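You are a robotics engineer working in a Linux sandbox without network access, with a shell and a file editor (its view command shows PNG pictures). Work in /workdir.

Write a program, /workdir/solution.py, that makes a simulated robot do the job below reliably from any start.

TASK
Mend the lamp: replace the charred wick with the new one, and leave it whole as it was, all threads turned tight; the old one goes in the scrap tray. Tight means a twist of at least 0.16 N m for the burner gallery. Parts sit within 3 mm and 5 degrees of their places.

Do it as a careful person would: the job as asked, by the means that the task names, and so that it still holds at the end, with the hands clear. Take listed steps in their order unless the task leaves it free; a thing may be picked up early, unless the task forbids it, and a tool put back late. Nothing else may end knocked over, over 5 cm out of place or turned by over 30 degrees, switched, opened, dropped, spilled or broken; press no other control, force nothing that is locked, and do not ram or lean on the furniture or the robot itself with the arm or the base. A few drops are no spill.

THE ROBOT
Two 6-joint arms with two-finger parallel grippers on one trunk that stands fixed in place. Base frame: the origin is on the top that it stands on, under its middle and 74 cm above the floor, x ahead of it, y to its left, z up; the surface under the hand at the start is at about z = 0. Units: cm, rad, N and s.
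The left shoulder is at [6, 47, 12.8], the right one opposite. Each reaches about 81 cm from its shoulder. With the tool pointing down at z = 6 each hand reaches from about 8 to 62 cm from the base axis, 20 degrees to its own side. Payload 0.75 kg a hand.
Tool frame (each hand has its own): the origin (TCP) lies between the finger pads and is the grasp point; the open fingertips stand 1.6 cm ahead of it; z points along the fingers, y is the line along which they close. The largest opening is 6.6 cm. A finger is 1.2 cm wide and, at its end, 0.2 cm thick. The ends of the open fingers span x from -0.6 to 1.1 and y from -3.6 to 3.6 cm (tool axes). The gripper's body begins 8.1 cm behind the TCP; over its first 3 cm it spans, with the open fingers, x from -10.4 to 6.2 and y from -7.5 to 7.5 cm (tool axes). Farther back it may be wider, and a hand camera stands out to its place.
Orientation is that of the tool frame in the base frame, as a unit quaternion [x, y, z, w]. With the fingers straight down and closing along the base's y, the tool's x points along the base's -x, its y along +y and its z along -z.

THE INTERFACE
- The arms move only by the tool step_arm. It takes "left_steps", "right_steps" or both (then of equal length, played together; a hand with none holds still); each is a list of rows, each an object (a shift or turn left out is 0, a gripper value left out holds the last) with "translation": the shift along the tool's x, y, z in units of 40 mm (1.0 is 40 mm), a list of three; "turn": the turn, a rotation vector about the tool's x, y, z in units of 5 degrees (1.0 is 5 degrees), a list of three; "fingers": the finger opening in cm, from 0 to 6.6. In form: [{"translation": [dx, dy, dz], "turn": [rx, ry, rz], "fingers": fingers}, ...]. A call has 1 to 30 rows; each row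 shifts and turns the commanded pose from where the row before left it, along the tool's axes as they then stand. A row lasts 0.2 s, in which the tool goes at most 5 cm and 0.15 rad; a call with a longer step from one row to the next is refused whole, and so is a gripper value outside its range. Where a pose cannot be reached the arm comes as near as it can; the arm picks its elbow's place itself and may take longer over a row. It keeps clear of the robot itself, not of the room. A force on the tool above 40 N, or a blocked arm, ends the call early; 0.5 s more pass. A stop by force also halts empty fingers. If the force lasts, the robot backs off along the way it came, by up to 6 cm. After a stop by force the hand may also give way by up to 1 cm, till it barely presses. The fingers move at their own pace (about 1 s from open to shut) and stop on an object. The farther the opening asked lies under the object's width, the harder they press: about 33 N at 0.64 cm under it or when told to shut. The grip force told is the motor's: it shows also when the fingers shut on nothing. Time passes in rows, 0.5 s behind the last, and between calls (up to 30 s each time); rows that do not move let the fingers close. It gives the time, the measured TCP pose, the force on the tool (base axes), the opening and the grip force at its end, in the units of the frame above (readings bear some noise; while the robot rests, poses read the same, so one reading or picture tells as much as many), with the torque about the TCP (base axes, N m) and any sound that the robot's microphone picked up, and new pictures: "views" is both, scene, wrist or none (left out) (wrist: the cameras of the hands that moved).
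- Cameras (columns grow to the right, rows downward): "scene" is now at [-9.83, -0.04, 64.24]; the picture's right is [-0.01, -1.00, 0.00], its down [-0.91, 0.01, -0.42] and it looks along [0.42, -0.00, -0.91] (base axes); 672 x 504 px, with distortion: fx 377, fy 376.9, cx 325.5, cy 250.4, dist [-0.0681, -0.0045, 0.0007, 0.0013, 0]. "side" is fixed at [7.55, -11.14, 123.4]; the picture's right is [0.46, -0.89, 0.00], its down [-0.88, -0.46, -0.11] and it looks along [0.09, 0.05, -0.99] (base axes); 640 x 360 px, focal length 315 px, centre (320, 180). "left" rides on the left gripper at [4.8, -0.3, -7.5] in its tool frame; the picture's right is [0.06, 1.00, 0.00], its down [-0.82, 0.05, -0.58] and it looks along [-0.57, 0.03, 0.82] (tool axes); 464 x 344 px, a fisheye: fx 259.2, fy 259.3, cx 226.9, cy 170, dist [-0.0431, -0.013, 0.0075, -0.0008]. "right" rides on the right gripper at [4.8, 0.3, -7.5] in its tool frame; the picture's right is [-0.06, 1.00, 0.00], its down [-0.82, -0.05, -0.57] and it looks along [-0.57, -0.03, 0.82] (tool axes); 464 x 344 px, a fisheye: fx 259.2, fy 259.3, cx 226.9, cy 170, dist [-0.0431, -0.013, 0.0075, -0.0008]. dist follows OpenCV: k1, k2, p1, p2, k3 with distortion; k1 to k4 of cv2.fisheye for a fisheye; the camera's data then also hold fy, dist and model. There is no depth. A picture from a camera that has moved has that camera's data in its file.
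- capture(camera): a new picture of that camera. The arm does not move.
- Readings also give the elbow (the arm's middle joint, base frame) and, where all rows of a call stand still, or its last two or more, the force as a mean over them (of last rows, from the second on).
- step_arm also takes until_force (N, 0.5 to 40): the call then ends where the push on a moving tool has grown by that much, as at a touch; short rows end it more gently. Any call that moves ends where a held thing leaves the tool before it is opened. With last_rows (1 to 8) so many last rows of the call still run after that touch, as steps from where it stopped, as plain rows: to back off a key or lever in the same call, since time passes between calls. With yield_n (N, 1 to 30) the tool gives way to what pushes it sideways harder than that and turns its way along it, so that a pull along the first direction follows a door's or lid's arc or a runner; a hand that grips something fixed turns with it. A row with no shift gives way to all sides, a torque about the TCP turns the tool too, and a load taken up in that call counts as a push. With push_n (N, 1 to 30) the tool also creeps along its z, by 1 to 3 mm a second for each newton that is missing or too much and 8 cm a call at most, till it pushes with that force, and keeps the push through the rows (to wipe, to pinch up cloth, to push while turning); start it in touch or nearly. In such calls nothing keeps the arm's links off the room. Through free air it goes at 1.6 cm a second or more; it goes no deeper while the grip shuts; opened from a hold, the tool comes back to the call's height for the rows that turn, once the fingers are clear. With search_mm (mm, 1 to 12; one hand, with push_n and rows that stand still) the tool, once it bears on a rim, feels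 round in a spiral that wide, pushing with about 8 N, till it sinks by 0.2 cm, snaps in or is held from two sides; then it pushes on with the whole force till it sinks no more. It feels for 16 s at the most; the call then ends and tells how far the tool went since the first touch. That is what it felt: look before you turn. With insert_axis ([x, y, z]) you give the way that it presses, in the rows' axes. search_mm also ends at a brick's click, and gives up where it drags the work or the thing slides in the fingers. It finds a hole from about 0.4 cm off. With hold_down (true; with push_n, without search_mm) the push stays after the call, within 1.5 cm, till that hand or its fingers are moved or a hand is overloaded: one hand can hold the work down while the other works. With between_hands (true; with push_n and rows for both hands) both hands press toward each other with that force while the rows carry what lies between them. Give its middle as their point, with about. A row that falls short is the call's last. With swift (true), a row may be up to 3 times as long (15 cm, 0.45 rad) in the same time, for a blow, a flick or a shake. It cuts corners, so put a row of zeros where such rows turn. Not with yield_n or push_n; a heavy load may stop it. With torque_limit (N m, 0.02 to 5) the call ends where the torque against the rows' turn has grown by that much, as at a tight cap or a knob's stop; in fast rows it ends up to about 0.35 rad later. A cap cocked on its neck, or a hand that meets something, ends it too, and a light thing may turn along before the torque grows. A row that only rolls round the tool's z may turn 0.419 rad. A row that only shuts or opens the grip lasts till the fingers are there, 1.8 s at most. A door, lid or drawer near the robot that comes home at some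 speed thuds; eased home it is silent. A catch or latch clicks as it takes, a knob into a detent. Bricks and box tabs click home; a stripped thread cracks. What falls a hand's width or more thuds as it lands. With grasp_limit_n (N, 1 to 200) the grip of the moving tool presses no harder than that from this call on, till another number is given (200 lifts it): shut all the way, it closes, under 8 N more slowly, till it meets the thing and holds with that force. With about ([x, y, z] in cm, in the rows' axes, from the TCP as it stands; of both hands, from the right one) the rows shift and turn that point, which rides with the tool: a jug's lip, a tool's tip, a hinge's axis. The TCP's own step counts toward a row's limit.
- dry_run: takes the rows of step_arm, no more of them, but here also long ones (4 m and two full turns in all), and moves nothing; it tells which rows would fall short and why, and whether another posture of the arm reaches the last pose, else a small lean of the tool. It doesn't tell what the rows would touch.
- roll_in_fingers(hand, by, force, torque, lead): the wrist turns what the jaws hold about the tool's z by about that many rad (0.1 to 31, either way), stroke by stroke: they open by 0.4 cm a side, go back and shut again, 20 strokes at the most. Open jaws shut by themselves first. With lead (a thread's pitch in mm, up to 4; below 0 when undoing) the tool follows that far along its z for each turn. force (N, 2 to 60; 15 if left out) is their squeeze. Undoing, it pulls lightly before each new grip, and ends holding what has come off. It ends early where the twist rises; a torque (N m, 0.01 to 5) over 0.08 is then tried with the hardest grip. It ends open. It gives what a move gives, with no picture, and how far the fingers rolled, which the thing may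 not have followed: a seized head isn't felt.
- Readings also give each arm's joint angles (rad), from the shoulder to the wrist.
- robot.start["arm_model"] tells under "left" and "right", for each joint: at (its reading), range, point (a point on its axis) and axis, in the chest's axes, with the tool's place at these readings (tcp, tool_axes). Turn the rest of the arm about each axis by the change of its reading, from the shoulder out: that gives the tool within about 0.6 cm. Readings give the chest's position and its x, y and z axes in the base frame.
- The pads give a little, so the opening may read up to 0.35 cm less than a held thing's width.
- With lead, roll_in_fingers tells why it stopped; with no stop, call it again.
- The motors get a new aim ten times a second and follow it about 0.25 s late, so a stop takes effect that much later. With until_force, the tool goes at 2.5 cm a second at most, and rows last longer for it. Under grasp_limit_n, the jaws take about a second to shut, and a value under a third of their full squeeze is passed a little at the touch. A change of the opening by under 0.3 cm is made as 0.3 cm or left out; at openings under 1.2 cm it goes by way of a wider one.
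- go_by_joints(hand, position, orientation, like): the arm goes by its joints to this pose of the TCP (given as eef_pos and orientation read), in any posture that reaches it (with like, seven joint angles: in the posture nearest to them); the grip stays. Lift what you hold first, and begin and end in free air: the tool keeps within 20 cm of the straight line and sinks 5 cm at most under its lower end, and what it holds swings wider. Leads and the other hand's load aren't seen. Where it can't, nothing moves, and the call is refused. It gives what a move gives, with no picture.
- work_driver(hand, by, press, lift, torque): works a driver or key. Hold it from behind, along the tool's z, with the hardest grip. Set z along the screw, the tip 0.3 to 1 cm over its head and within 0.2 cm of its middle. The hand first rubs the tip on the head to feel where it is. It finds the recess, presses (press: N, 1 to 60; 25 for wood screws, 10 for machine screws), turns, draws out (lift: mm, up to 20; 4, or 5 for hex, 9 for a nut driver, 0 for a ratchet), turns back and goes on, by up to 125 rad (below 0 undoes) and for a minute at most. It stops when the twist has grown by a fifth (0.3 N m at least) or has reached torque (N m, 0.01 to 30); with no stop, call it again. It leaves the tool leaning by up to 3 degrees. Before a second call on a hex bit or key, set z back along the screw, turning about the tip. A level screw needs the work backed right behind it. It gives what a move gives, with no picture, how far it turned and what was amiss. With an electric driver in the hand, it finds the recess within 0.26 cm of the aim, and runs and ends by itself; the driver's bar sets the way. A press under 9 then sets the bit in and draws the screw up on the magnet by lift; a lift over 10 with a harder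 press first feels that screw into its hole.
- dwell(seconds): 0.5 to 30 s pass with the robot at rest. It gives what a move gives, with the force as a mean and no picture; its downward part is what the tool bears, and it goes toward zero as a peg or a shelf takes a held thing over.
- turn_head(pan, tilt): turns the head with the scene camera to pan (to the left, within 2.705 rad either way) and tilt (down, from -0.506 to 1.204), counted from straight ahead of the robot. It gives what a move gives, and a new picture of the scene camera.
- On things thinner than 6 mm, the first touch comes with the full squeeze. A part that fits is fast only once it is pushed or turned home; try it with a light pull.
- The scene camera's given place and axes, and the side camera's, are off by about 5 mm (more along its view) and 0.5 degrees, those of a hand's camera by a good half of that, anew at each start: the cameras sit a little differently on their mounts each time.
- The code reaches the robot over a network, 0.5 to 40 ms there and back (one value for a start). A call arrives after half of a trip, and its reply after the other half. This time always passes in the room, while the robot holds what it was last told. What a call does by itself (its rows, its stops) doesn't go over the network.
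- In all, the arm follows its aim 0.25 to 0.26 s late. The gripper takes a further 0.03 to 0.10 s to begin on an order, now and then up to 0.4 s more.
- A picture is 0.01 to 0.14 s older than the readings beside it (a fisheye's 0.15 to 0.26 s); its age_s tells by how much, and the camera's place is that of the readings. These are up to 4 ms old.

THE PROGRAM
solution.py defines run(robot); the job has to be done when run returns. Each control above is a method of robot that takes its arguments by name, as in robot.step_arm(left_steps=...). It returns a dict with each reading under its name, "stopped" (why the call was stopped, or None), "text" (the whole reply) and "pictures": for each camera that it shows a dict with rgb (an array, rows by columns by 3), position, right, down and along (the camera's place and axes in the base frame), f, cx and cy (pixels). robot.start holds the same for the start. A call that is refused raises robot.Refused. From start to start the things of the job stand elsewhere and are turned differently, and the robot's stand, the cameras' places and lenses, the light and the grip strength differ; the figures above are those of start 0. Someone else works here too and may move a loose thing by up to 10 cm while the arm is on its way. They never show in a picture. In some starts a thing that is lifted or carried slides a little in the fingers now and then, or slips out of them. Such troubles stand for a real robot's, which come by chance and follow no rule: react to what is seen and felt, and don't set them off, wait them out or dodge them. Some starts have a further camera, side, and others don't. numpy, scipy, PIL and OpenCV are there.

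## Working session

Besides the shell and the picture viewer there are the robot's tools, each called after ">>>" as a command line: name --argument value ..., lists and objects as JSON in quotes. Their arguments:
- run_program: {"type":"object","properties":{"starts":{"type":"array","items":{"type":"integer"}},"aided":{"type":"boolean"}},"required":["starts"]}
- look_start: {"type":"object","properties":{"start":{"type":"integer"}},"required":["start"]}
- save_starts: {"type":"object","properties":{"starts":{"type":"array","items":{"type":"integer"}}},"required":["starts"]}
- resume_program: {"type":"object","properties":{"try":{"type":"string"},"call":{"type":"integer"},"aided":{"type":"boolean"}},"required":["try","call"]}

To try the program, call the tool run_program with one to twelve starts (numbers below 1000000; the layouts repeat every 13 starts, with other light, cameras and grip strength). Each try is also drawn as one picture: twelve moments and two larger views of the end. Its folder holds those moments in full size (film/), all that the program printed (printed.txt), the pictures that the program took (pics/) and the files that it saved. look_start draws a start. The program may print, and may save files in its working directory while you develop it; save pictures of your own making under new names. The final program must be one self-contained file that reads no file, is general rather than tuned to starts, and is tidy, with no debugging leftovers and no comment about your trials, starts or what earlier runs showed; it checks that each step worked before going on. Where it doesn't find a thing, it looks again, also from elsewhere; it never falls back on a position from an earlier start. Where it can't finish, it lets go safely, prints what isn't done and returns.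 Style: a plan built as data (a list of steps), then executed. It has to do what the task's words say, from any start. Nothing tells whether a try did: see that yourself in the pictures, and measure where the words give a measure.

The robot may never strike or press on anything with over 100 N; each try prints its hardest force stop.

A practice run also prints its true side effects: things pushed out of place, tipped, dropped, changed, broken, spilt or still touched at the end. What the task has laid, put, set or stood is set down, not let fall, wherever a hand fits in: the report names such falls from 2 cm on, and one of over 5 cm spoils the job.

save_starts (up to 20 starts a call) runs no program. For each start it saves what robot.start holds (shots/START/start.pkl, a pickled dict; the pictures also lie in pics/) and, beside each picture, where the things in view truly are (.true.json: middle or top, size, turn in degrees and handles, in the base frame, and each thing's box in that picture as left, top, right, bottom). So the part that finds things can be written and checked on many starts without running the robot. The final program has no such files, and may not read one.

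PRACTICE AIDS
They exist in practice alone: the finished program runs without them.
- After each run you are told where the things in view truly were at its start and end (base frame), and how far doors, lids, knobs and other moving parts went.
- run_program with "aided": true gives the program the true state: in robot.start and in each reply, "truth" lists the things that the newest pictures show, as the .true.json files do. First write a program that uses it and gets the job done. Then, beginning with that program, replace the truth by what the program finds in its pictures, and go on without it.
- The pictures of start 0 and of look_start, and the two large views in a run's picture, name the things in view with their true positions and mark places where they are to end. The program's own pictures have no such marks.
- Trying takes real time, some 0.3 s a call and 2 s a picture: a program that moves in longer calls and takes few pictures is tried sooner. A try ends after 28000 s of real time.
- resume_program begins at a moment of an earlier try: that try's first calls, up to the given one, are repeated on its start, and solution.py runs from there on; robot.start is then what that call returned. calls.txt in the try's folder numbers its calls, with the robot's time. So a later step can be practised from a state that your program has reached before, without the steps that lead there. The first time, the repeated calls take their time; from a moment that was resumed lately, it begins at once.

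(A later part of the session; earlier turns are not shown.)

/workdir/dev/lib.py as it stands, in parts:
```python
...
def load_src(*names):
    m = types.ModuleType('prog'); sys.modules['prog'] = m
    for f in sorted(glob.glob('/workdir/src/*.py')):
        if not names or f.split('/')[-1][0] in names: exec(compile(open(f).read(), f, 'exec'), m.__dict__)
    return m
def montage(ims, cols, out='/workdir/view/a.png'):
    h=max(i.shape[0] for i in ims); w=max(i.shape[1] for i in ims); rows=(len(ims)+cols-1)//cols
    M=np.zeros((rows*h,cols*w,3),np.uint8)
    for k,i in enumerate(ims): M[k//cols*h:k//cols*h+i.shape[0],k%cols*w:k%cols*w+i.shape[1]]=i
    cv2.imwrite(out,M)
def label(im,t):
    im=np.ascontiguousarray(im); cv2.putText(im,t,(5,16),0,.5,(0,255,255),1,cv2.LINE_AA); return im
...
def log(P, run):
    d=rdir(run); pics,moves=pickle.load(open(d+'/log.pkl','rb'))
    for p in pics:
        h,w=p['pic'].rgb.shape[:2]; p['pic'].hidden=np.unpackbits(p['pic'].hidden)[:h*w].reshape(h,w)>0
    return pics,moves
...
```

>>> run_program --starts '[58,61,62,63,64,65,66,67,68,69,70,72]' --aided true

```text
start 58: the program ran to its end; ended at 1438 s after 855 calls; force stops 0; side effects: none; picture: runs/053_start58/film.png
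truly, at the start (base frame, cm): lamp base middle [16.2, -2.9, 7.0], turned -82.0 degrees; new wick middle [-3.1, -12.8, 1.8], turned -106.0 degrees; lamp chimney middle [16.2, -2.9, 17.9], turned -82.0 degrees; lamp shade middle [16.2, -2.9, 17.3], turned -82.0 degrees; flame spreader middle [16.2, -2.9, 13.9], turned -82.0 degrees; scrap top [12.3, -20.6, 0.4], turned -91.0 degrees; leaflet middle [40.1, -37.0, 13.3], turned -71.0 degrees; scrap tray middle [12.3, -20.6, 1.1], turned -91.0 degrees; wooden holder middle [12.5, 26.7, 0.8], turned -71.0 degrees
truly, at the end (base frame, cm): lamp base middle [16.1, -3.4, 7.0], turned -80.0 degrees; new wick middle [16.2, -3.4, 12.2], turned -153.0 degrees; lamp chimney middle [16.1, -3.4, 17.9], turned -88.0 degrees; lamp shade middle [16.2, -3.3, 17.3], turned -83.0 degrees; burner gallery middle [16.1, -3.4, 11.2], turned -99.0 degrees; flame spreader middle [16.1, -3.4, 13.9], turned -89.0 degrees; charred wick middle [12.5, -20.5, 2.2], turned -82.0 degrees; scrap top [12.3, -20.6, 0.4], turned -91.0 degrees; leaflet middle [40.1, -37.0, 13.3], turned -71.0 degrees; wooden holder middle [12.5, 26.7, 0.8], turned -71.0 degrees
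[10] 1.0mm/0.4deg | [11] 0.2mm/0.4deg | [12] the twist is 0.30 N m; 0.5mm/0.2deg | [13] 0.7mm/0.6deg | [15] 0.8mm/0.2deg | [16] 1.5mm/0.6deg
ALL DONE 855 calls 1437.7 s, cpu 56

start 61: the program ran to its end; ended at 1484 s after 901 calls; force stops 0; side effects: none; picture: runs/053_start61/film.png
truly, at the start (base frame, cm): lamp base middle [18.7, -0.7, 7.0], turned -67.0 degrees; new wick middle [-0.5, -9.8, 1.8], turned -117.0 degrees; lamp chimney middle [18.7, -0.7, 17.9], turned -67.0 degrees; lamp shade middle [18.7, -0.7, 17.3], turned -67.0 degrees; burner gallery middle [18.7, -0.7, 11.2], turned -67.0 degrees; flame spreader middle [18.7, -0.7, 13.9], turned -67.0 degrees; scrap top [12.5, -23.3, 0.4], turned -81.0 degrees; leaflet middle [40.4, -39.0, 13.3], turned -80.0 degrees; scrap tray middle [12.5, -23.3, 1.1], turned -81.0 degrees
truly, at the end (base frame, cm): lamp base middle [18.8, -0.5, 7.0], turned -67.0 degrees; new wick middle [18.8, -0.5, 12.2], turned -122.0 degrees; lamp chimney middle [18.8, -0.5, 17.9], turned -67.0 degrees; lamp shade middle [18.8, -0.3, 17.3], turned -68.0 degrees; burner gallery middle [18.8, -0.5, 11.2], turned -111.0 degrees; flame spreader middle [18.8, -0.5, 13.9], turned -68.0 degrees; charred wick middle [12.7, -23.2, 2.2], turned -68.0 degrees; scrap top [12.5, -23.3, 0.4], turned -81.0 degrees; leaflet middle [40.4, -39.0, 13.3], turned -80.0 degrees
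[10] 0.5mm/0.4deg | [11] 0.3mm/0.8deg | [12] the twist is 0.51 N m; 0.5mm/0.1deg | [13] 1.3mm/0.5deg | [15] 0.7mm/0.0deg | [16] 1.2mm/0.6deg
ALL DONE 901 calls 1483.5 s, cpu 50

start 62: the program ran to its end; ended at 1593 s after 871 calls; force stops 0; side effects: none; picture: runs/053_start62/film.png
truly, at the start (base frame, cm): lamp base middle [14.4, -5.5, 7.0], turned -89.0 degrees; new wick middle [-7.4, -9.3, 1.8], turned -106.0 degrees; lamp chimney middle [14.4, -5.5, 17.9], turned -89.0 degrees; lamp shade middle [14.4, -5.5, 17.3], turned -89.0 degrees; burner gallery middle [14.4, -5.5, 11.2], turned -89.0 degrees; flame spreader middle [14.4, -5.5, 13.9], turned -89.0 degrees; scrap top [10.9, -26.6, 0.4], turned -98.0 degrees; leaflet middle [37.4, -34.9, 13.3], turned -94.0 degrees; scrap tray middle [10.9, -26.6, 1.1], turned -98.0 degrees
truly, at the end (base frame, cm): lamp base middle [14.4, -5.3, 7.0], turned -89.0 degrees; new wick middle [14.5, -5.2, 12.2], turned -167.0 degrees; lamp chimney middle [14.5, -5.3, 17.9], turned -88.0 degrees; lamp shade middle [14.5, -5.1, 17.3], turned -90.0 degrees; burner gallery middle [14.4, -5.3, 11.2], turned -111.0 degrees; flame spreader middle [14.4, -5.3, 13.9], turned -69.0 degrees; charred wick middle [11.3, -26.1, 2.2], turned -91.0 degrees; scrap top [11.0, -26.4, 0.4], turned -98.0 degrees; leaflet middle [37.4, -34.9, 13.3], turned -94.0 degrees; scrap tray middle [11.0, -26.4, 1.1], turned -98.0 degrees
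[10] 1.0mm/0.8deg | [11] 0.2mm/0.8deg | [12] the twist is 0.31 N m; 1.3mm/0.4deg | [13] 1.1mm/0.5deg | [15] 0.9mm/0.0deg | [16] 1.5mm/0.4deg
ALL DONE 871 calls 1593.2 s, cpu 84

start 63: the program ran to its end; ended at 1677 s after 988 calls; force stops 0; side effects: none; picture: runs/053_start63/film.png
truly, at the start (base frame, cm): lamp base middle [16.4, -13.2, 7.0], turned -89.0 degrees; new wick middle [6.1, -25.1, 1.8], turned -91.0 degrees; lamp chimney middle [16.4, -13.2, 17.9], turned -89.0 degrees; lamp shade middle [16.4, -13.2, 17.3], turned -89.0 degrees; flame spreader middle [16.4, -13.2, 13.9], turned -89.0 degrees; scrap top [19.0, -31.1, 0.4], turned -99.0 degrees; leaflet middle [43.7, -38.0, 13.3], turned -94.0 degrees; scrap tray middle [19.0, -31.1, 1.1], turned -99.0 degrees
truly, at the end (base frame, cm): lamp base middle [16.5, -13.7, 7.0], turned -87.0 degrees; new wick middle [16.5, -13.6, 12.2], turned -87.0 degrees; lamp chimney middle [16.5, -13.7, 17.9], turned -90.0 degrees; lamp shade middle [16.5, -13.5, 17.3], turned -88.0 degrees; burner gallery middle [16.5, -13.7, 11.2], turned -135.0 degrees; flame spreader middle [16.5, -13.7, 13.9], turned -75.0 degrees; charred wick middle [19.0, -31.1, 2.2], turned -110.0 degrees; scrap top [19.0, -31.1, 0.4], turned -99.0 degrees; leaflet middle [43.7, -38.0, 13.3], turned -94.0 degrees; scrap tray middle [19.0, -31.1, 1.1], turned -99.0 degrees
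[10] 0.6mm/0.3deg | [11] 0.4mm/0.4deg | [12] the twist is 0.50 N m; 0.4mm/0.1deg | [13] 1.1mm/0.3deg | [15] 0.9mm/0.2deg | [16] the right arm was stopped: stopped in row 8 (right hand): the held thing left the tool; the commanded pose is now the measured one | [16] 2.1mm/0.5deg | [16] 1.9mm/0.5deg
ALL DONE 988 calls 1677.1 s, cpu 102

start 64: the program ran to its end; ended at 1466 s after 845 calls; force stops 0; side effects: none; picture: runs/053_start64/film.png
truly, at the start (base frame, cm): lamp base middle [18.4, 1.1, 7.0], turned -67.0 degrees; new wick middle [0.6, -18.5, 1.8], turned -81.0 degrees; lamp chimney middle [18.4, 1.1, 17.9], turned -67.0 degrees; lamp shade middle [18.4, 1.1, 17.3], turned -67.0 degrees; burner gallery middle [18.4, 1.1, 11.2], turned -67.0 degrees; flame spreader middle [18.4, 1.1, 13.9], turned -67.0 degrees; scrap top [15.1, -20.6, 0.4], turned -64.0 degrees; scrap tray middle [15.1, -20.6, 1.1], turned -64.0 degrees; leaflet middle [37.5, -37.7, 13.3], turned -97.0 degrees
truly, at the end (base frame, cm): lamp base middle [18.4, 1.2, 7.0], turned -67.0 degrees; new wick middle [18.5, 1.2, 12.2], turned -68.0 degrees; lamp chimney middle [18.4, 1.2, 17.9], turned -66.0 degrees; lamp shade middle [18.5, 1.1, 17.3], turned -66.0 degrees; burner gallery middle [18.4, 1.2, 11.2], turned -96.0 degrees; flame spreader middle [18.4, 1.2, 13.9], turned -68.0 degrees; charred wick middle [15.2, -20.7, 2.2], turned -73.0 degrees; scrap top [15.1, -20.6, 0.4], turned -64.0 degrees; leaflet middle [37.5, -37.7, 13.3], turned -97.0 degrees
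[10] 0.8mm/0.5deg | [11] 0.4mm/0.6deg | [12] the twist is 0.35 N m; 0.4mm/0.5deg | [13] 1.4mm/0.4deg | [15] 0.8mm/0.1deg | [16] 1.7mm/0.2deg
ALL DONE 845 calls 1466.5 s, cpu 54

start 65: the program ran to its end; ended at 1607 s after 969 calls; force stops 0; side effects: none; picture: runs/053_start65/film.png
truly, at the start (base frame, cm): lamp base middle [17.8, -1.2, 7.0], turned -109.0 degrees; new wick middle [1.2, -15.1, 1.8], turned -102.0 degrees; lamp chimney middle [17.8, -1.2, 17.9], turned -109.0 degrees; lamp shade middle [17.8, -1.2, 17.3], turned -109.0 degrees; burner gallery middle [17.8, -1.2, 11.2], turned -109.0 degrees; flame spreader middle [17.8, -1.2, 13.9], turned -109.0 degrees; scrap top [10.9, -23.5, 0.4], turned -89.0 degrees; leaflet middle [38.3, -39.1, 13.3], turned -102.0 degrees; scrap tray middle [10.9, -23.5, 1.1], turned -89.0 degrees
truly, at the end (base frame, cm): lamp base middle [17.9, -1.1, 7.0], turned -109.0 degrees; new wick middle [17.8, -1.1, 12.2], turned -87.0 degrees; lamp chimney middle [17.8, -1.1, 17.9], turned -110.0 degrees; lamp shade middle [17.9, -1.1, 17.3], turned -110.0 degrees; burner gallery middle [17.9, -1.1, 11.2], turned -118.0 degrees; flame spreader middle [17.9, -1.1, 13.9], turned -110.0 degrees; charred wick middle [11.3, -22.9, 2.2], turned -103.0 degrees; scrap top [11.0, -23.3, 0.4], turned -89.0 degrees; leaflet middle [38.3, -39.1, 13.3], turned -102.0 degrees
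[10] 0.8mm/0.2deg | [11] 0.4mm/0.3deg | [12] the twist is 0.33 N m; 0.5mm/0.2deg | [13] 1.2mm/1.3deg | [15] 1.0mm/0.1deg | [16] 2.0mm/0.9deg | [16] 0.6mm/0.4deg
ALL DONE 969 calls 1607.0 s, cpu 58

start 66: the program ran to its end; ended at 1407 s after 835 calls; force stops 0; side effects: none; picture: runs/053_start66/film.png
truly, at the start (base frame, cm): lamp base middle [17.1, -6.9, 7.0], turned -99.0 degrees; new wick middle [-2.1, -18.0, 1.8], turned -76.0 degrees; lamp chimney middle [17.1, -6.9, 17.9], turned -99.0 degrees; lamp shade middle [17.1, -6.9, 17.3], turned -99.0 degrees; flame spreader middle [17.1, -6.9, 13.9], turned -99.0 degrees; scrap top [21.6, -27.3, 0.4], turned -114.0 degrees; leaflet middle [45.0, -33.7, 13.3], turned -78.0 degrees; scrap tray middle [21.6, -27.3, 1.1], turned -114.0 degrees
truly, at the end (base frame, cm): lamp base middle [17.1, -6.8, 7.0], turned -99.0 degrees; new wick middle [17.2, -6.8, 12.2], turned -106.0 degrees; lamp chimney middle [17.1, -6.8, 17.9], turned -99.0 degrees; lamp shade middle [17.0, -6.8, 17.3], turned -98.0 degrees; burner gallery middle [17.1, -6.8, 11.2], turned -124.0 degrees; flame spreader middle [17.1, -6.8, 13.9], turned -163.0 degrees; charred wick middle [21.8, -27.1, 2.2], turned -124.0 degrees; scrap top [21.6, -27.3, 0.4], turned -114.0 degrees; leaflet middle [45.0, -33.7, 13.3], turned -78.0 degrees; scrap tray middle [21.6, -27.3, 1.1], turned -114.0 degrees
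[10] 1.1mm/0.7deg | [11] 0.3mm/0.5deg | [12] the twist is 0.31 N m; 0.8mm/0.5deg | [13] 0.8mm/0.8deg | [15] 0.8mm/0.2deg | [16] 0.8mm/0.4deg
ALL DONE 835 calls 1406.9 s, cpu 51

start 67: the program ran to its end; ended at 782 s after 399 calls; force stops 0; side effects: none; picture: runs/053_start67/film.png
truly, at the start (base frame, cm): lamp base middle [18.0, -8.8, 7.0], turned -88.0 degrees; new wick middle [4.2, -13.9, 1.8], turned -99.0 degrees; lamp chimney middle [18.0, -8.8, 17.9], turned -88.0 degrees; lamp shade middle [18.0, -8.8, 17.3], turned -88.0 degrees; burner gallery middle [18.0, -8.8, 11.2], turned -88.0 degrees; flame spreader middle [18.0, -8.8, 13.9], turned -88.0 degrees; scrap top [14.4, -28.4, 0.4], turned -76.0 degrees; leaflet middle [50.6, -39.8, 13.3], turned -91.0 degrees; scrap tray middle [14.4, -28.4, 1.1], turned -76.0 degrees
truly, at the end (base frame, cm): lamp base middle [17.9, -9.1, 7.0], turned -86.0 degrees; new wick middle [4.2, -13.9, 1.8], turned -99.0 degrees; lamp chimney middle [34.4, -38.9, 6.8], turned -146.0 degrees; lamp shade middle [41.2, -4.5, 4.1], turned -110.0 degrees; burner gallery middle [-2.2, -28.6, 2.0], turned -78.0 degrees; flame spreader middle [35.5, -19.8, 1.7], turned -118.0 degrees; charred wick middle [14.8, -28.2, 2.2], turned -90.0 degrees; scrap top [14.4, -28.4, 0.4], turned -76.0 degrees; leaflet middle [50.6, -39.8, 13.3], turned -91.0 degrees; scrap tray middle [14.4, -28.4, 1.1], turned -76.0 degrees
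[9] the jaws read 0.0 cm on the charred wick | [9] the scrap tray is not seen where it stood | [9] the scrap tray is not seen where it stood | [9] the scrap tray is not seen where it stood
NOT DONE from 9 399 calls 781.6 s, cpu 52

start 68: the program ran to its end; ended at 1523 s after 939 calls; force stops 2, the hardest at 40 N; side effects: none; picture: runs/053_start68/film.png
truly, at the start (base frame, cm): lamp base middle [19.1, -0.7, 7.0], turned -73.0 degrees; new wick middle [1.4, -8.6, 1.8], turned -101.0 degrees; lamp chimney middle [19.1, -0.7, 17.9], turned -73.0 degrees; lamp shade middle [19.1, -0.7, 17.3], turned -73.0 degrees; burner gallery middle [19.1, -0.7, 11.2], turned -73.0 degrees; flame spreader middle [19.1, -0.7, 13.9], turned -73.0 degrees; scrap top [12.9, -20.6, 0.4], turned -107.0 degrees; leaflet middle [39.9, -39.5, 13.3], turned -87.0 degrees; scrap tray middle [12.9, -20.6, 1.1], turned -107.0 degrees; wooden holder middle [13.3, 26.4, 0.8], turned -114.0 degrees
truly, at the end (base frame, cm): lamp base middle [19.3, -1.2, 7.0], turned -75.0 degrees; new wick middle [19.3, -1.2, 12.2], turned -127.0 degrees; lamp chimney middle [19.3, -1.2, 17.9], turned -74.0 degrees; lamp shade middle [19.4, -1.2, 17.3], turned -82.0 degrees; burner gallery middle [19.3, -1.2, 11.2], turned -141.0 degrees; flame spreader middle [19.3, -1.2, 13.9], turned -73.0 degrees; charred wick middle [13.3, -20.5, 2.2], turned -71.0 degrees; scrap top [12.9, -20.6, 0.4], turned -107.0 degrees; leaflet middle [45.1, -53.1, 13.3], turned -102.0 degrees; wooden holder middle [13.3, 26.4, 0.8], turned -114.0 degrees
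[3] the right arm was stopped: stopped in row 4 (right hand): the force on the tool passed its limit at 40 N (the readings are from after the stop); the commanded pose is now the measured one | [3] the right arm was stopped: stopped in row 20 (right hand): the force on the tool passed its limit at 40 N (the readings are from after the stop); the commanded pose is now the measured one | [10] 0.4mm/0.6deg | [11] 0.3mm/0.5deg | [12] the twist is 0.32 N m; 0.4mm/0.3deg | [13] 1.1mm/0.3deg | [15] 0.9mm/0.1deg | [16] 1.3mm/0.3deg
ALL DONE 939 calls 1522.8 s, cpu 68

start 69: the program ran to its end; ended at 1502 s after 889 calls; force stops 0; side effects: none; picture: runs/053_start69/film.png
truly, at the start (base frame, cm): lamp base middle [17.7, 0.9, 7.0], turned -81.0 degrees; new wick middle [2.1, -14.4, 1.8], turned -80.0 degrees; lamp chimney middle [17.7, 0.9, 17.9], turned -81.0 degrees; lamp shade middle [17.7, 0.9, 17.3], turned -81.0 degrees; burner gallery middle [17.7, 0.9, 11.2], turned -81.0 degrees; flame spreader middle [17.7, 0.9, 13.9], turned -81.0 degrees; scrap top [21.6, -20.9, 0.4], turned -111.0 degrees; leaflet middle [43.4, -36.0, 13.3], turned -90.0 degrees; scrap tray middle [21.6, -20.9, 1.1], turned -111.0 degrees; wooden holder middle [15.3, 20.1, 0.8], turned -70.0 degrees
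truly, at the end (base frame, cm): lamp base middle [18.0, 0.6, 7.0], turned -79.0 degrees; new wick middle [18.0, 0.7, 12.2], turned -98.0 degrees; lamp chimney middle [18.0, 0.6, 17.9], turned -83.0 degrees; lamp shade middle [18.0, 0.7, 17.3], turned -82.0 degrees; burner gallery middle [18.0, 0.6, 11.2], turned -123.0 degrees; flame spreader middle [18.0, 0.6, 13.9], turned -80.0 degrees; charred wick middle [21.8, -20.8, 2.2], turned -95.0 degrees; scrap top [21.6, -20.9, 0.4], turned -111.0 degrees; leaflet middle [43.4, -36.0, 13.3], turned -90.0 degrees
[10] 0.8mm/0.6deg | [11] 0.4mm/0.6deg | [12] the twist is 0.45 N m; 0.5mm/0.5deg | [13] 0.8mm/0.8deg | [15] 0.8mm/0.2deg | [16] 1.3mm/0.5deg
ALL DONE 889 calls 1501.6 s, cpu 56

start 70: the program ran to its end; ended at 1594 s after 890 calls; force stops 0; side effects: none; picture: runs/053_start70/film.png
truly, at the start (base frame, cm): lamp base middle [16.0, 3.3, 7.0], turned -95.0 degrees; new wick middle [0.8, -15.4, 1.8], turned -84.0 degrees; lamp chimney middle [16.0, 3.3, 17.9], turned -95.0 degrees; lamp shade middle [16.0, 3.3, 17.3], turned -95.0 degrees; burner gallery middle [16.0, 3.3, 11.2], turned -95.0 degrees; flame spreader middle [16.0, 3.3, 13.9], turned -95.0 degrees; scrap top [14.1, -19.5, 0.4], turned -61.0 degrees; scrap tray middle [14.1, -19.5, 1.1], turned -61.0 degrees; leaflet middle [39.4, -35.1, 13.3], turned -103.0 degrees; wooden holder middle [16.4, 31.2, 0.8], turned -94.0 degrees
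truly, at the end (base frame, cm): lamp base middle [16.2, 2.7, 7.0], turned -95.0 degrees; new wick middle [16.3, 2.7, 12.2], turned -144.0 degrees; lamp chimney middle [16.3, 2.7, 17.9], turned -96.0 degrees; lamp shade middle [16.3, 2.8, 17.3], turned -94.0 degrees; burner gallery middle [16.2, 2.7, 11.2], turned -137.0 degrees; flame spreader middle [16.2, 2.7, 13.9], turned -114.0 degrees; charred wick middle [14.4, -19.8, 2.2], turned -103.0 degrees; scrap top [14.1, -19.5, 0.4], turned -61.0 degrees; leaflet middle [39.4, -35.1, 13.3], turned -103.0 degrees; wooden holder middle [16.4, 31.2, 0.8], turned -94.0 degrees
[10] 0.8mm/0.4deg | [11] 0.4mm/0.4deg | [12] the twist is 0.32 N m; 0.5mm/0.3deg | [13] 1.6mm/0.2deg | [15] 0.7mm/0.1deg | [16] 1.1mm/0.5deg
ALL DONE 890 calls 1594.0 s, cpu 80

start 72: the program ran to its end; ended at 1855 s after 1096 calls; force stops 0; side effects: none; picture: runs/053_start72/film.png
truly, at the start (base frame, cm): lamp base middle [16.2, -9.6, 7.0], turned -75.0 degrees; new wick middle [-3.7, -19.5, 1.8], turned -102.0 degrees; lamp chimney middle [16.2, -9.6, 17.9], turned -75.0 degrees; lamp shade middle [16.2, -9.6, 17.3], turned -75.0 degrees; burner gallery middle [16.2, -9.6, 11.2], turned -75.0 degrees; flame spreader middle [16.2, -9.6, 13.9], turned -75.0 degrees; scrap top [12.9, -30.7, 0.4], turned -102.0 degrees; leaflet middle [47.0, -36.1, 13.3], turned -81.0 degrees; scrap tray middle [12.9, -30.7, 1.1], turned -102.0 degrees
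truly, at the end (base frame, cm): lamp base middle [16.2, -9.8, 7.0], turned -73.0 degrees; new wick middle [16.3, -9.8, 12.2], turned -136.0 degrees; lamp chimney middle [16.3, -9.8, 17.9], turned -76.0 degrees; lamp shade middle [16.2, -9.8, 17.3], turned -71.0 degrees; burner gallery middle [16.2, -9.8, 11.2], turned -123.0 degrees; flame spreader middle [16.2, -9.8, 13.9], turned -73.0 degrees; charred wick middle [13.7, -30.4, 2.2], turned -83.0 degrees; scrap top [12.9, -30.7, 0.4], turned -102.0 degrees; leaflet middle [47.0, -36.1, 13.3], turned -81.0 degrees; scrap tray middle [12.9, -30.7, 1.1], turned -102.0 degrees
[10] 0.9mm/0.3deg | [11] 0.4mm/0.9deg | [12] the twist is 0.30 N m; 0.7mm/0.4deg | [13] 1.3mm/0.8deg | [15] 0.9mm/0.3deg | [16] 2.9mm/0.2deg | [16] 2.5mm/0.3deg | [16] 0.7mm/0.4deg
ALL DONE 1096 calls 1854.5 s, cpu 91
```

```bash
cd /workdir; awk '/== 9 /,/== 10 /' runs/053_start67/detail.txt | grep -v " move " | cut -c1-200 | head -60; echo; awk '/== 0 /,/== 4 /' runs/053_start68/detail.txt | grep -v " move \|calib\|mount" | cut -c1-200 | grep -v "sight[47] " | head -70
```

```text
== 9 at call 308 t=596.2 cpu=34
>> put the charred wick in the scrap tray
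     [310] right travel [ 12.38 -34.38  15.  ] z [ 0.08  0.16 -0.98] q [ 62. -52. 144.   5.  75.   3.] err [0.14 0.01 0.17]
     pattern tray 0.58 [ 14.4 -28.8   0. ] 280 | err [-0.  -0.4] yaw -76.0
     way charred wick at [17.99 -9.28 10.26] axis [0. 0. 1.] grade 0 z [ 0.05  0.17 -0.98]
     [313] right travel [ 17.74 -10.06  19.72] z [ 0.05  0.17 -0.98] q [71. -1. 98.  5. 72.  3.] err [ 0.31  0.14 -0.8 ]
     fit #36 lamp: at [17.94 -9.46  6.91] moved [-0.05 -0.18  0.05] tilt [0.49 0.5 ] n=467 share=0.94 | err [-0.06 -0.36 -0.09] true tilt 0
     [324] right jaws (0, 10) -> 2.96 F [-0.06  0.3   0.11]
     [325] right press 2.2 at [18.09 -9.06 14.62] off [0.37 1.2  3.29] mm turn [ 0.45 -0.27 -0.06] F [ 1.12  0.84 -3.4 ] w 2.96
     sight0.8 #37 charred wick: at [17.88 -9.34 17.01] moved [-0.05 -0.07  0.05] tilt [ 1.16 -0.88] n=26 share=1.00 | err [-0.02 -0.34 -0.09] true tilt 1
     sight12.0 #38 lamp: at [18.47 -9.08  6.68] moved [ 0.47  0.32 -0.32] tilt [-0.22  0.14] n=179 share=0.74 | err [ 0.57  0.02 -0.32] true tilt 0
     pattern tray 0.66 [ 14.8 -28.4   0. ] 288 | err [ 0.4 -0. ] yaw -76.0
     sight12.0 #38 holder: at [13.99  5.42  0.47] moved [ 0.17  0.07 -0.33] tilt [-0.01  0.01] n=35 share=0.88
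     sight12.0 #38 new wick: at [  4.67 -13.89   1.76] moved [-0.01  0.01 -0.01] tilt [-0.  0.] n=32 share=0.76 | err [ 0.47  0.01 -0.04] true tilt 0
     [331] right travel [ 14.51 -28.49   7.64] z [ 0.09  0.15 -0.99] q [ 65. -30. 148.   3.  50.   5.] err [ 0.1  -0.08  0.18]
     sight0.8 #39 charred wick: at [ 14.28 -29.28   6.27] moved [-0.22 -0.4   0.43] tilt [-3.13 -4.14] n=29 share=0.88 | err [-0.42 -0.68  0.47] true tilt 1
     [340] right feel (-1.0, 2.0) past -0.39 off [-0.93 -0.29  0.  ] mm F [-1.88 -3.32 14.08] w 2.96
     [343] right jaws (6.6,) -> 6.55 F [ 3.83  4.22 -1.69]
     [346] right travel [ 11.78 -34.48  15.  ] z [ 0.07  0.16 -0.98] q [ 64. -52. 144.   5.  76.   3.] err [-0.03 -0.03  0.07]
     pattern tray 0.42 [ 14.4 -28.8   0. ] 280 | err [-0.  -0.4] yaw -76.0
     pattern tray 0.43 [ 14.5 -28.7   0. ] 280 | err [ 0.1 -0.3] yaw -76.0
     sight2.0 #40 charred wick: at [ 14.67 -28.69   1.75] moved [ 0.36  0.13 -0.43] tilt [-0.08 -0.06] n=14 share=0.67 | err [-0.13 -0.49 -0.45] true tilt 0
     sight12.0 #40 charred wick: at [  2.34 -29.86   2.2 ] moved [-11.96  -1.03   0.02] tilt [ 0.01 -0.45] n=17 share=0.74 | err [-12.46  -1.66  -0.  ] true tilt 0
     way charred wick at [  2.34 -29.86   0.42] axis [0. 0. 1.] grade 0 z [-0.17  0.04 -0.98]
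     [349] right travel [  3.14 -30.05   9.88] z [-0.17  0.04 -0.98] q [ 87. -34. 146.  16.  65. -80.] err [ 0.04 -0.07 -0.18]
     sight2.0 #41 charred wick: at [  1.31 -29.34   2.44] moved [-1.03  0.52  0.24] tilt [-0.09 -0.11] n=23 share=0.64 | err [-13.49  -1.14   0.24] true tilt 0
     [354] right jaws (0, 10) -> 0.0 F [-0.75  3.2   1.29]
>>   the jaws read 0.0 cm on the charred wick
     [358] right jaws (6.6,) -> 6.57 F [-1.6  -0.34 -0.43]
     sight12.0 #42 lamp: at [18.42 -9.08  6.72] moved [ 0.43  0.32 -0.28] tilt [-0.12  0.09] n=233 share=0.97 | err [ 0.52  0.02 -0.28] true tilt 0
     pattern tray 0.31 [ 19.3 -36.3   0. ] 312 | err [ 4.9 -7.9] yaw -76.0
     pattern tray 0.17 [ 15.  -28.6   0. ] 288 | err [ 0.6 -0.2] yaw -76.0
     sight12.0 #42 holder: at [13.98  5.43  0.47] moved [ 0.16  0.07 -0.33] tilt [-0.01  0.  ] n=37 share=0.93
     sight12.0 #42 new wick: at [  4.61 -13.86   1.93] moved [-0.06  0.04  0.16] tilt [-0.  0.] n=33 share=0.79 | err [0.41 0.04 0.13] true tilt 0
     [363] right travel [ 11.87 -34.37  15.  ] z [ 0.07  0.16 -0.98] q [ 64. -52. 144.   5.  76.   3.] err [ 0.01 -0.03  0.16]
     pattern tray 0.29 [ 12.1 -17.1   0. ] 192 | err [-2.3 11.3] yaw -76.0
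     pattern tray 0.20 [ 14.6 -28.6   0. ] 104 | err [ 0.2 -0.2] yaw -76.0
     [365] right travel [ 10.25 -37.86  22.  ] z [ 0.07  0.16 -0.98] q [ 64. -59. 133.   5.  94.   3.] err [-0.11 -0.    0.08]
     pattern tray 0.31 [ 11.7 -17.1   0. ] 192 | err [-2.7 11.3] yaw -76.0
     pattern tray 0.19 [ 14.6 -29.    0. ] 104 | err [ 0.2 -0.6] yaw -76.0
     [367] right travel [ 11.87 -34.37  15.  ] z [ 0.07  0.16 -0.98] q [ 64. -51. 144.   5.  76.   2.] err [-0.09 -0.04 -0.14]
     pattern tray 0.31 [ 11.7 -17.1   0. ] 200 | err [-2.7 11.3] yaw -76.0
     pattern tray 0.20 [ 14.6 -28.6   0. ] 104 | err [ 0.2 -0.2] yaw -76.0
>>   the scrap tray is not seen where it stood
     sight12.0 #46 lamp: at [18.42 -9.08  6.74] moved [ 0.42  0.32 -0.26] tilt [-0.16  0.12] n=235 share=0.98 | err [ 0.52  0.02 -0.26] true tilt 0
     pattern tray 0.27 [ 26.1 -26.3   0. ] 272 | err [11.7  2.1] yaw -76.0
     pattern tray 0.18 [ 15.  -28.6   0. ] 104 | err [ 0.6 -0.2] yaw -76.0
     sight12.0 #46 holder: at [13.74  5.35  0.94] moved [-0.07 -0.01  0.14] tilt [-0.01  0.  ] n=34 share=0.85
     sight12.0 #46 new wick: at [  4.62 -13.86   1.93] moved [-0.06  0.04  0.16] tilt [-0.  0.] n=32 share=0.76 | err [0.42 0.04 0.13] true tilt 0
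     [371] right travel [ 11.87 -34.37  15.  ] z [ 0.07  0.16 -0.98] q [ 64. -52. 144.   5.  75.   3.] err [0.02 0.04 0.12]
     pattern tray 0.29 [ 12.1 -17.1   0. ] 192 | err [-2.3 11.3] yaw -76.0
     pattern tray 0.21 [ 14.6 -28.6   0. ] 104 | err [ 0.2 -0.2] yaw -76.0
     [373] right travel [ 10.25 -37.86  22.  ] z [ 0.07  0.16 -0.98] q [ 65. -59. 133.   5.  94.   4.] err [0.02 0.13 0.05]
     pattern tray 0.32 [ 12.1 -17.1   0. ] 192 | err [-2.3 11.3] yaw -76.0
     pattern tray 0.20 [ 14.6 -28.6   0. ] 104 | err [ 0.2 -0.2] yaw -76.0
     [375] right travel [ 11.87 -34.37  15.  ] z [ 0.07  0.16 -0.98] q [ 64. -52. 144.   5.  76.   3.] err [ 0.07 -0.17 -0.08]
     pattern tray 0.30 [ 12.1 -17.1   0. ] 192 | err [-2.3 11.3] yaw -76.0
     pattern tray 0.20 [ 14.6 -28.6   0. ] 104 | err [ 0.2 -0.2] yaw -76.0
>>   the scrap tray is not seen where it stood
     sight12.0 #50 lamp: at [18.37 -9.07  6.81] moved [ 0.37  0.33 -0.19] tilt [-0.09  0.11] n=234 share=0.96 | err [ 0.47  0.03 -0.19] true tilt 0

== 0 at call 0 t=None cpu=0
>> find the things
     sight32 #-1 lamp: at [19.53 -0.82  7.75] moved [-0.47  9.18  0.75] tilt [0.28 0.07] n=225 share=0.87 | err [ 0.43 -0.12  0.75] true tilt 0
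     pattern leaflet 0.35 [ 23.8 -26.5   0. ] -84
     pattern tray 0.68 [ 14.  -20.8   0. ] 72 | err [ 1.1 -0.2] yaw -107.0
     sight25 #-1 holder: at [13.36 26.19  0.56] moved [-6.2  12.01 -0.24] tilt [-0.  0.] n=36 share=0.88
     sight42 #-1 new wick: at [ 1.81 -8.87  1.76] moved [-18.19   1.13  -0.02] tilt [-0.01  0.  ] n=34 share=0.81 | err [ 0.41 -0.27 -0.04] true tilt 0
     [1] left swing to [ -0.  -2.  78.  -0. 105.  -0.] err [-0.1   0.31 -0.03  0.23  0.06 -0.04]
     [3] left jaws (6.6,) -> 6.6 F [0.99 0.13 3.91]
     [4] left travel [29.98 46.99 36.  ] z [ 0.34  0.   -0.94] q [  0. -30.  95.   0.  96.  -0.] err [-0.1  -0.2  -0.42]
     [5] right swing to [ 49.  -5.  80.  -0. 106.  49.] err [-0.02  0.26  0.06  0.02 -0.01 -0.02]
     [7] right jaws (6.6,) -> 6.6 F [0.22 0.6  3.33]
     [9] right travel [ 29.98 -47.01  36.  ] z [ 0.34  0.   -0.94] q [ -0. -30.  95.  -0.  96.   0.] err [ 0.   -0.09 -0.39]
     sight12.0 #0 lamp: at [19.58 -0.81  7.96] moved [0.02 0.01 0.96] tilt [0.26 0.06] n=226 share=0.87 | err [ 0.48 -0.11  0.96] true tilt 0
     pattern leaflet 0.52 [ 30.1 -30.7   0. ] -87
     pattern tray 0.68 [ 14.  -20.8   0. ] 72
     sight12.0 #0 holder: at [13.41 26.15  0.75] moved [ 0.04 -0.04 -0.05] tilt [-0.  0.] n=35 share=0.85
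     sight12.0 #0 new wick: at [ 1.82 -8.87  1.77] moved [ 0.    0.   -0.01] tilt [-0.01  0.  ] n=34 share=0.81 | err [ 0.42 -0.27 -0.03] true tilt 0
== 1 at call 10 t=None cpu=8
>> gauge the right arm
     [12] right travel [ 15.33 -15.21  30.  ] z [ 0.04  0.13 -0.99] q [74. -9. 87.  0. 94. -0.] err [-0.07  0.05 -0.38]
     [14] right travel [ 15.33 -15.21  18.  ] z [ 0.11  0.36 -0.93] q [ 74. -18. 121.  -2.  56.  -1.] err [-0.07 -0.02 -0.09]
     [16] right travel [ 16.46 -11.37  27.  ] z [ 0.12  0.41 -0.91] q [ 74. -13. 100.  -2.  70.   0.] err [-0.    0.03 -0.15]
     [18] right travel [17.3  -8.49 31.  ] z [ 0.07  0.25 -0.97] q [74. -0. 76. -2. 90. 41.] err [ 0.07 -0.01 -0.01]
     [20] right travel [17.87 -6.57 31.  ] z [ 0.07  0.25 -0.97] q [ 74.   4.  70.  -2.  92. -39.] err [ 0.02 -0.   -0.01]
     [23] right travel [ 29.98 -47.01  36.  ] z [ 0.34  0.   -0.94] q [  1. -30.  94.  -2.  96.   0.] err [-0.11 -0.06  0.1 ]
== 2 at call 23 t=67.9 cpu=12
>> gauge the left arm
     [25] left travel [15.44 13.75 30.  ] z [ 0.04 -0.13 -0.99] q [74. -6. 84. -0. 94. -0.] err [ 0.33 -0.11 -0.49]
     [27] left travel [15.44 13.75 18.  ] z [ 0.1  -0.36 -0.93] q [ 76. -14. 118.  -5.  55.  -1.] err [ 0.02 -0.02 -0.09]
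     [29] left travel [16.54  9.9  27.  ] z [ 0.12 -0.41 -0.91] q [ 76. -11.  98.  -5.  67.  -2.] err [-0.17  0.06 -0.11]
     [31] left travel [17.36  7.01 31.  ] z [ 0.07 -0.25 -0.97] q [ 76.   3.  73.  -5.  89. -42.] err [ 0.16 -0.01  0.  ]
     [33] left travel [17.91  5.09 31.  ] z [ 0.07 -0.25 -0.97] q [76.  8. 67. -5. 91. 38.] err [ 0.05 -0.02 -0.03]
     [36] left travel [29.98 46.99 36.  ] z [ 0.34  0.   -0.94] q [  2. -31.  95.  -5.  95.  -1.] err [-0.27 -0.02  0.19]
== 3 at call 36 t=112.2 cpu=15
>> take the shade off
     way shade at [19.55 -0.68 13.2 ] axis [0. 0. 1.] grade 0 z [ 0.12  0.41 -0.91]
     [38] right travel [18.79 -3.26 27.17] z [ 0.12  0.41 -0.91] q [75.  3. 82. -2. 71.  1.] err [ 0.05  0.18 -0.09]
     fit #11 lamp: at [19.56 -0.6   6.95] moved [ 0.01  0.08 -0.05] tilt [-0.1  -0.21] n=344 share=0.90 | err [ 0.46  0.1  -0.05] true tilt 0
     sight1.0 #11 shade: at [19.54 -0.65 17.28] moved [-0.01 -0.03  0.03] tilt [ 0.05 -0.09] n=201 share=0.79 | err [ 0.44  0.05 -0.02] true tilt 0
     [43] right jaws (0, 20) -> 5.66 F [-1.74 -1.91  2.52]
     [44] right press 2.2 at [19.5  -0.72 21.9 ] off [0.28 0.1  0.51] mm turn [-0.02 -0.02  0.1 ] F [-0.53 -3.44 -5.36] w 5.66
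     [45] right press 3.0 at [19.48 -0.62 22.19] off [0.09 1.08 2.84] mm turn [0.41 0.02 0.05] F [-1.72 -3.27 -6.36] w 5.66
     sight0.8 #12 shade: at [19.46 -0.59 30.37] moved [-0.03  0.04  0.01] tilt [ 0.04 -0.02] n=272 share=0.94 | err [ 0.36  0.11 -0.03] true tilt 0
     sight12.0 #13 lamp: at [19.46 -0.82  7.21] moved [-0.09 -0.2   0.21] tilt [-0.1 -0. ] n=70 share=0.36 | err [ 0.36 -0.12  0.21] true tilt 0
     pattern leaflet 0.52 [ 30.1 -30.7   0. ] -87
     pattern tray 0.60 [ 13.6 -20.8   0. ] 256 | err [ 0.7 -0.2] yaw -107.0
     sight12.0 #13 holder: at [13.28 26.24  0.24] moved [-0.08  0.05 -0.56] tilt [-0.  0.] n=35 share=0.85
     sight12.0 #13 new wick: at [  8.43 -16.98   1.96] moved [ 6.61 -8.11  0.19] tilt [-0.  0.] n=20 share=0.47 | err [ 7.03 -8.38  0.16] true tilt 0
     spot (array([ 50.68, -18.53,   0.  ]), 0)
     [56] t=156.5 step_arm stopped=stopped in row 4 (right hand): the force on the tool passed its limit at 40 N (the readings are from after the stop); the commanded pose is now the measured one hear
>>   the right arm was stopped: stopped in row 4 (right hand): the force on the tool passed its limit at 40 N (the readings are from after the stop); the commanded pose is now the measured one
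     sight12.0 #15 lamp: at [19.42 -0.84  6.92] moved [-0.13 -0.22 -0.08] tilt [-0.06 -0.11] n=190 share=0.98 | err [ 0.32 -0.14 -0.08] true tilt 0
     pattern leaflet 0.37 [ 34.3 -13.9   0. ] -90
     pattern tray 0.68 [ 14.  -20.8   0. ] 72
     sight12.0 #15 holder: at [13.33 26.22  0.41] moved [-0.04  0.02 -0.39] tilt [-0.    0.01] n=35 share=0.85
     sight12.0 #15 new wick: at [ 1.82 -8.87  1.77] moved [ 0.01  0.   -0.01] tilt [-0.01  0.  ] n=34 share=0.81 | err [ 0.42 -0.27 -0.03] true tilt 0
     spot (array([ 50.68, -18.53,   0.  ]), 0)
     [74] t=189.9 step_arm stopped=stopped in row 20 (right hand): the force on the tool passed its limit at 40 N (the readings are from after the stop); the commanded pose is now the measured one hea
>>   the right arm was stopped: stopped in row 20 (right hand): the force on the tool passed its limit at 40 N (the readings are from after the stop); the commanded pose is now the measured one
     sight12.0 #17 lamp: at [19.44 -0.84  6.99] moved [-0.11 -0.22 -0.01] tilt [-0.08 -0.13] n=188 share=0.97 | err [ 0.34 -0.14 -0.01] true tilt 0
     pattern leaflet 0.37 [ 33.6 -17.4   0. ] -93
     pattern tray 0.68 [ 14.  -20.8   0. ] 72
     sight12.0 #17 holder: at [13.33 26.21  0.4 ] moved [-0.04  0.02 -0.4 ] tilt [-0.  0.] n=35 share=0.85
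     sight12.0 #17 new wick: at [ 1.82 -8.86  1.77] moved [ 0.    0.01 -0.01] tilt [-0.01  0.  ] n=34 share=0.81 | err [ 0.42 -0.26 -0.03] true tilt 0
     spot (array([ 50.68, -18.53,   0.  ]), 0)
     [88] right travel [ 50.57 -18.6   11.97] z [ 0.35  0.23 -0.91] q [34. 21. 87. -2. 49.  1.] err [-0.01  0.4  -0.52]
     [106] right feel (-2.8, np.float64(6.670888863648265)) past -0.39 off [0.72 0.79 0.  ] mm F [1.46 2.07 4.27] w 5.66
     [109] right jaws (6.6,) -> 6.6 F [-0.16 -0.31  0.05]
     way shade at [ 50.82 -18.43   0.  ] axis [-0.01 -0.    1.  ] grade 0 z [ 0.36  0.23 -0.91]
```

View /workdir/runs/053_start68/film.png

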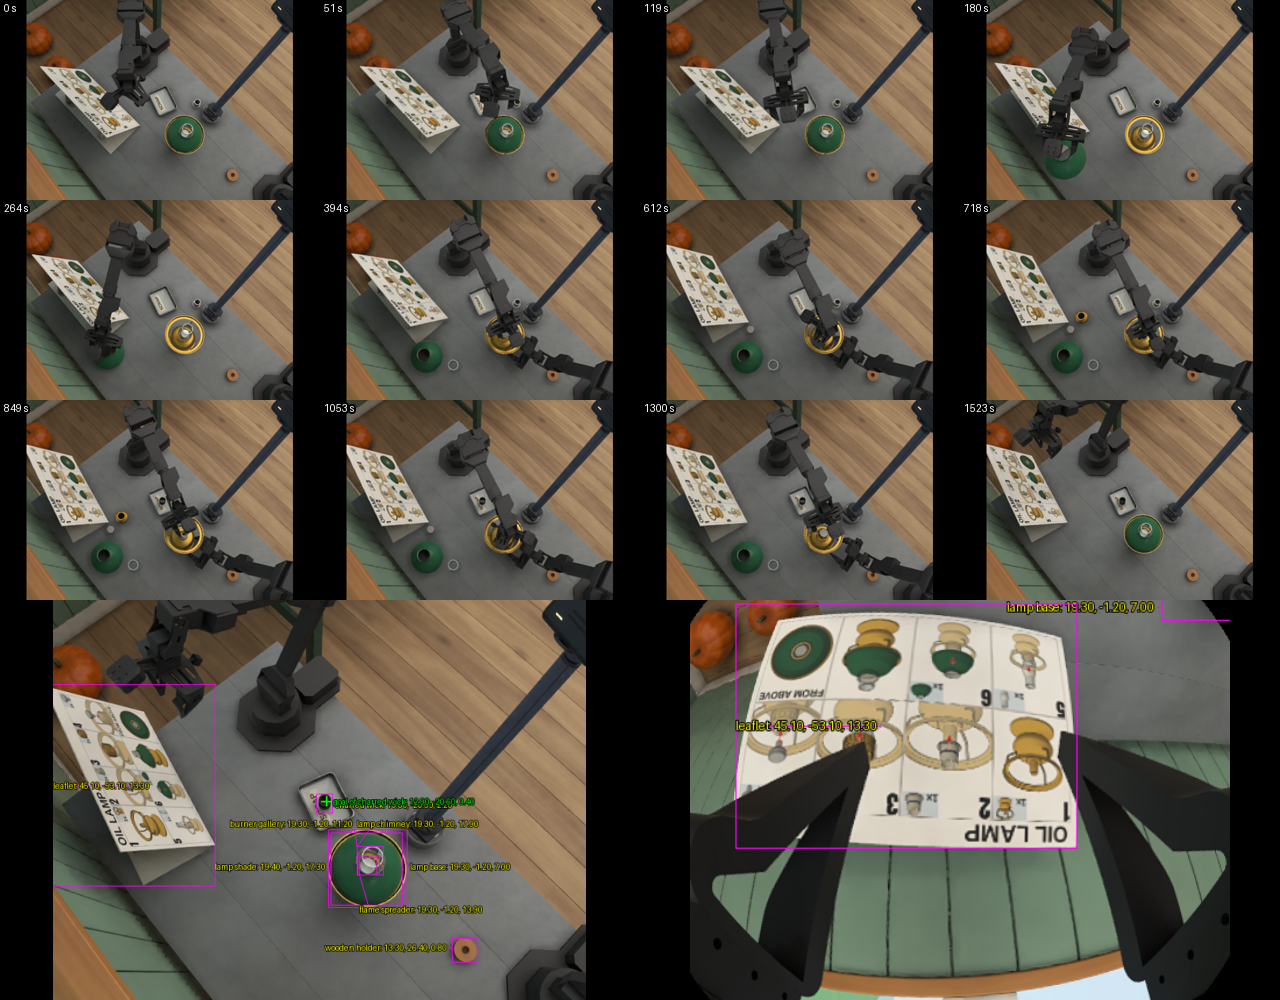

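```bash
cd /workdir; cat src/b_vision.py | sed -n '/^def find_pattern/,$p'; grep -h "pattern leaflet" runs/04[4-9]*/detail.txt runs/05*/detail.txt | awk '{print $3}' | sort -n | tr '\n' ' '; cd dev; python - <<'EOF'
from lib import *
P=load_src()
ims=[]
for run,i in (('53/68',0),('53/67',0),('53/67',40),('53/67',43)):
    pics,_=log(P,run); p=pics[i]['pic']; im=p.rgb[...,::-1].copy()
    if p.fisheye: im=cv2.resize(im[::-1,::-1],None,fx=1.45,fy=1.45)
    ims.append(label(im,f'{run} {i}'))
montage(ims,2)
EOF
```

```text
def find_pattern(picture, patches, centre, radius, height, yaws, cell, bench):
    """Correlate a flat pattern of (x0, x1, y0, y1, brightness) patches with the picture: (score, place, yaw)."""
    half = max(np.hypot(max(map(abs, p[:2])), max(map(abs, p[2:4]))) for p in patches) // cell * cell
    colours, valid, places = top_view(picture, centre, radius + half, height, cell)
    valid = valid.astype(np.float32)
    light = np.log(colours.min(2) + 20) * valid
    near = (norm(places - centre, axis=2) <= radius) & (depth_in(bench, places) > 4)
    x, y = np.meshgrid(*[np.arange(-half, half + cell / 2, cell)] * 2, indexing='ij')
    best = (0.0, centre, 0.0)
    for yaw in yaws:
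        c, s = level(yaw)[:2]
        u, v = c * x + s * y, c * y - s * x
        pattern, mask = np.zeros(x.shape, np.float32), np.zeros(x.shape, np.float32)
        for x0, x1, y0, y1, brightness in patches:
            inside = (u > x0) & (u < x1) & (v > y0) & (v < y1)
            pattern[inside], mask[inside] = brightness, 1
        n, p, pp, i, ii, ip = (cv2.filter2D(image, -1, kernel, borderType=cv2.BORDER_CONSTANT) for image, kernel in (
            (valid, mask), (valid, pattern), (valid, pattern ** 2), (light, mask), (light ** 2, mask), (light, pattern)))
        n = np.maximum(n, 1)
        spread = (np.abs(pp - p * p / n) + 0.1 * mask.sum() * pattern[mask > 0].var()) * (np.abs(ii - i * i / n) + 0.01 * n)
        scores = (ip - i * p / n) / np.sqrt(spread) * np.sqrt(n / mask.sum()) * near
        if scores.max() > best[0]:
            best = (scores.max(), flat(places.reshape(-1, 3)[scores.argmax()]), yaw)
    return best


def find_bench(picture, centre):
    """The sides of the bench top: the hull of what has the colour that prevails round the centre."""
    colours, valid, places = top_view(picture, centre, 70, 0.0, 1.0)
    total = colours.sum(2) + 1
    hue, near = colours / total[..., None], valid & (norm(places - centre, axis=2) < 25)
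    alike = (norm(hue - np.median(hue[near], 0), axis=2) < 0.03) & (np.abs(np.log(total / np.median(total[near]))) < 0.5)
    alike = cv2.morphologyEx((alike & valid).astype(np.uint8), cv2.MORPH_OPEN, np.ones((3, 3), np.uint8))
    labels = cv2.connectedComponents(alike)[1]
    sizes = np.bincount(labels[near], minlength=labels.max() + 1)
    sizes[0] = 0
    return ConvexHull(places[sizes[labels] > 0.1 * sizes.max()][:, :2]).equations


0.32 0.35 0.37 0.37 0.52 0.52 0.52 0.53 0.54 0.54 0.54 0.70 0.73 0.73 0.74 0.74 0.74 0.74 0.75 0.76 0.76 0.76 0.77 0.77 0.77 0.77 0.77 0.77 0.77 0.77 0.77 0.77 0.77 0.77 0.77 0.77 0.77 0.77 0.78 0.78 0.78 0.78 0.78 0.78 0.78 0.79 0.79 0.79 0.79 0.79 0.79 0.80 0.80 0.80 0.81 0.81 0.81 0.81 0.81 0.81 0.81 0.81 0.81 0.81 0.81 0.81 0.81 0.83 0.83 0.85 
```

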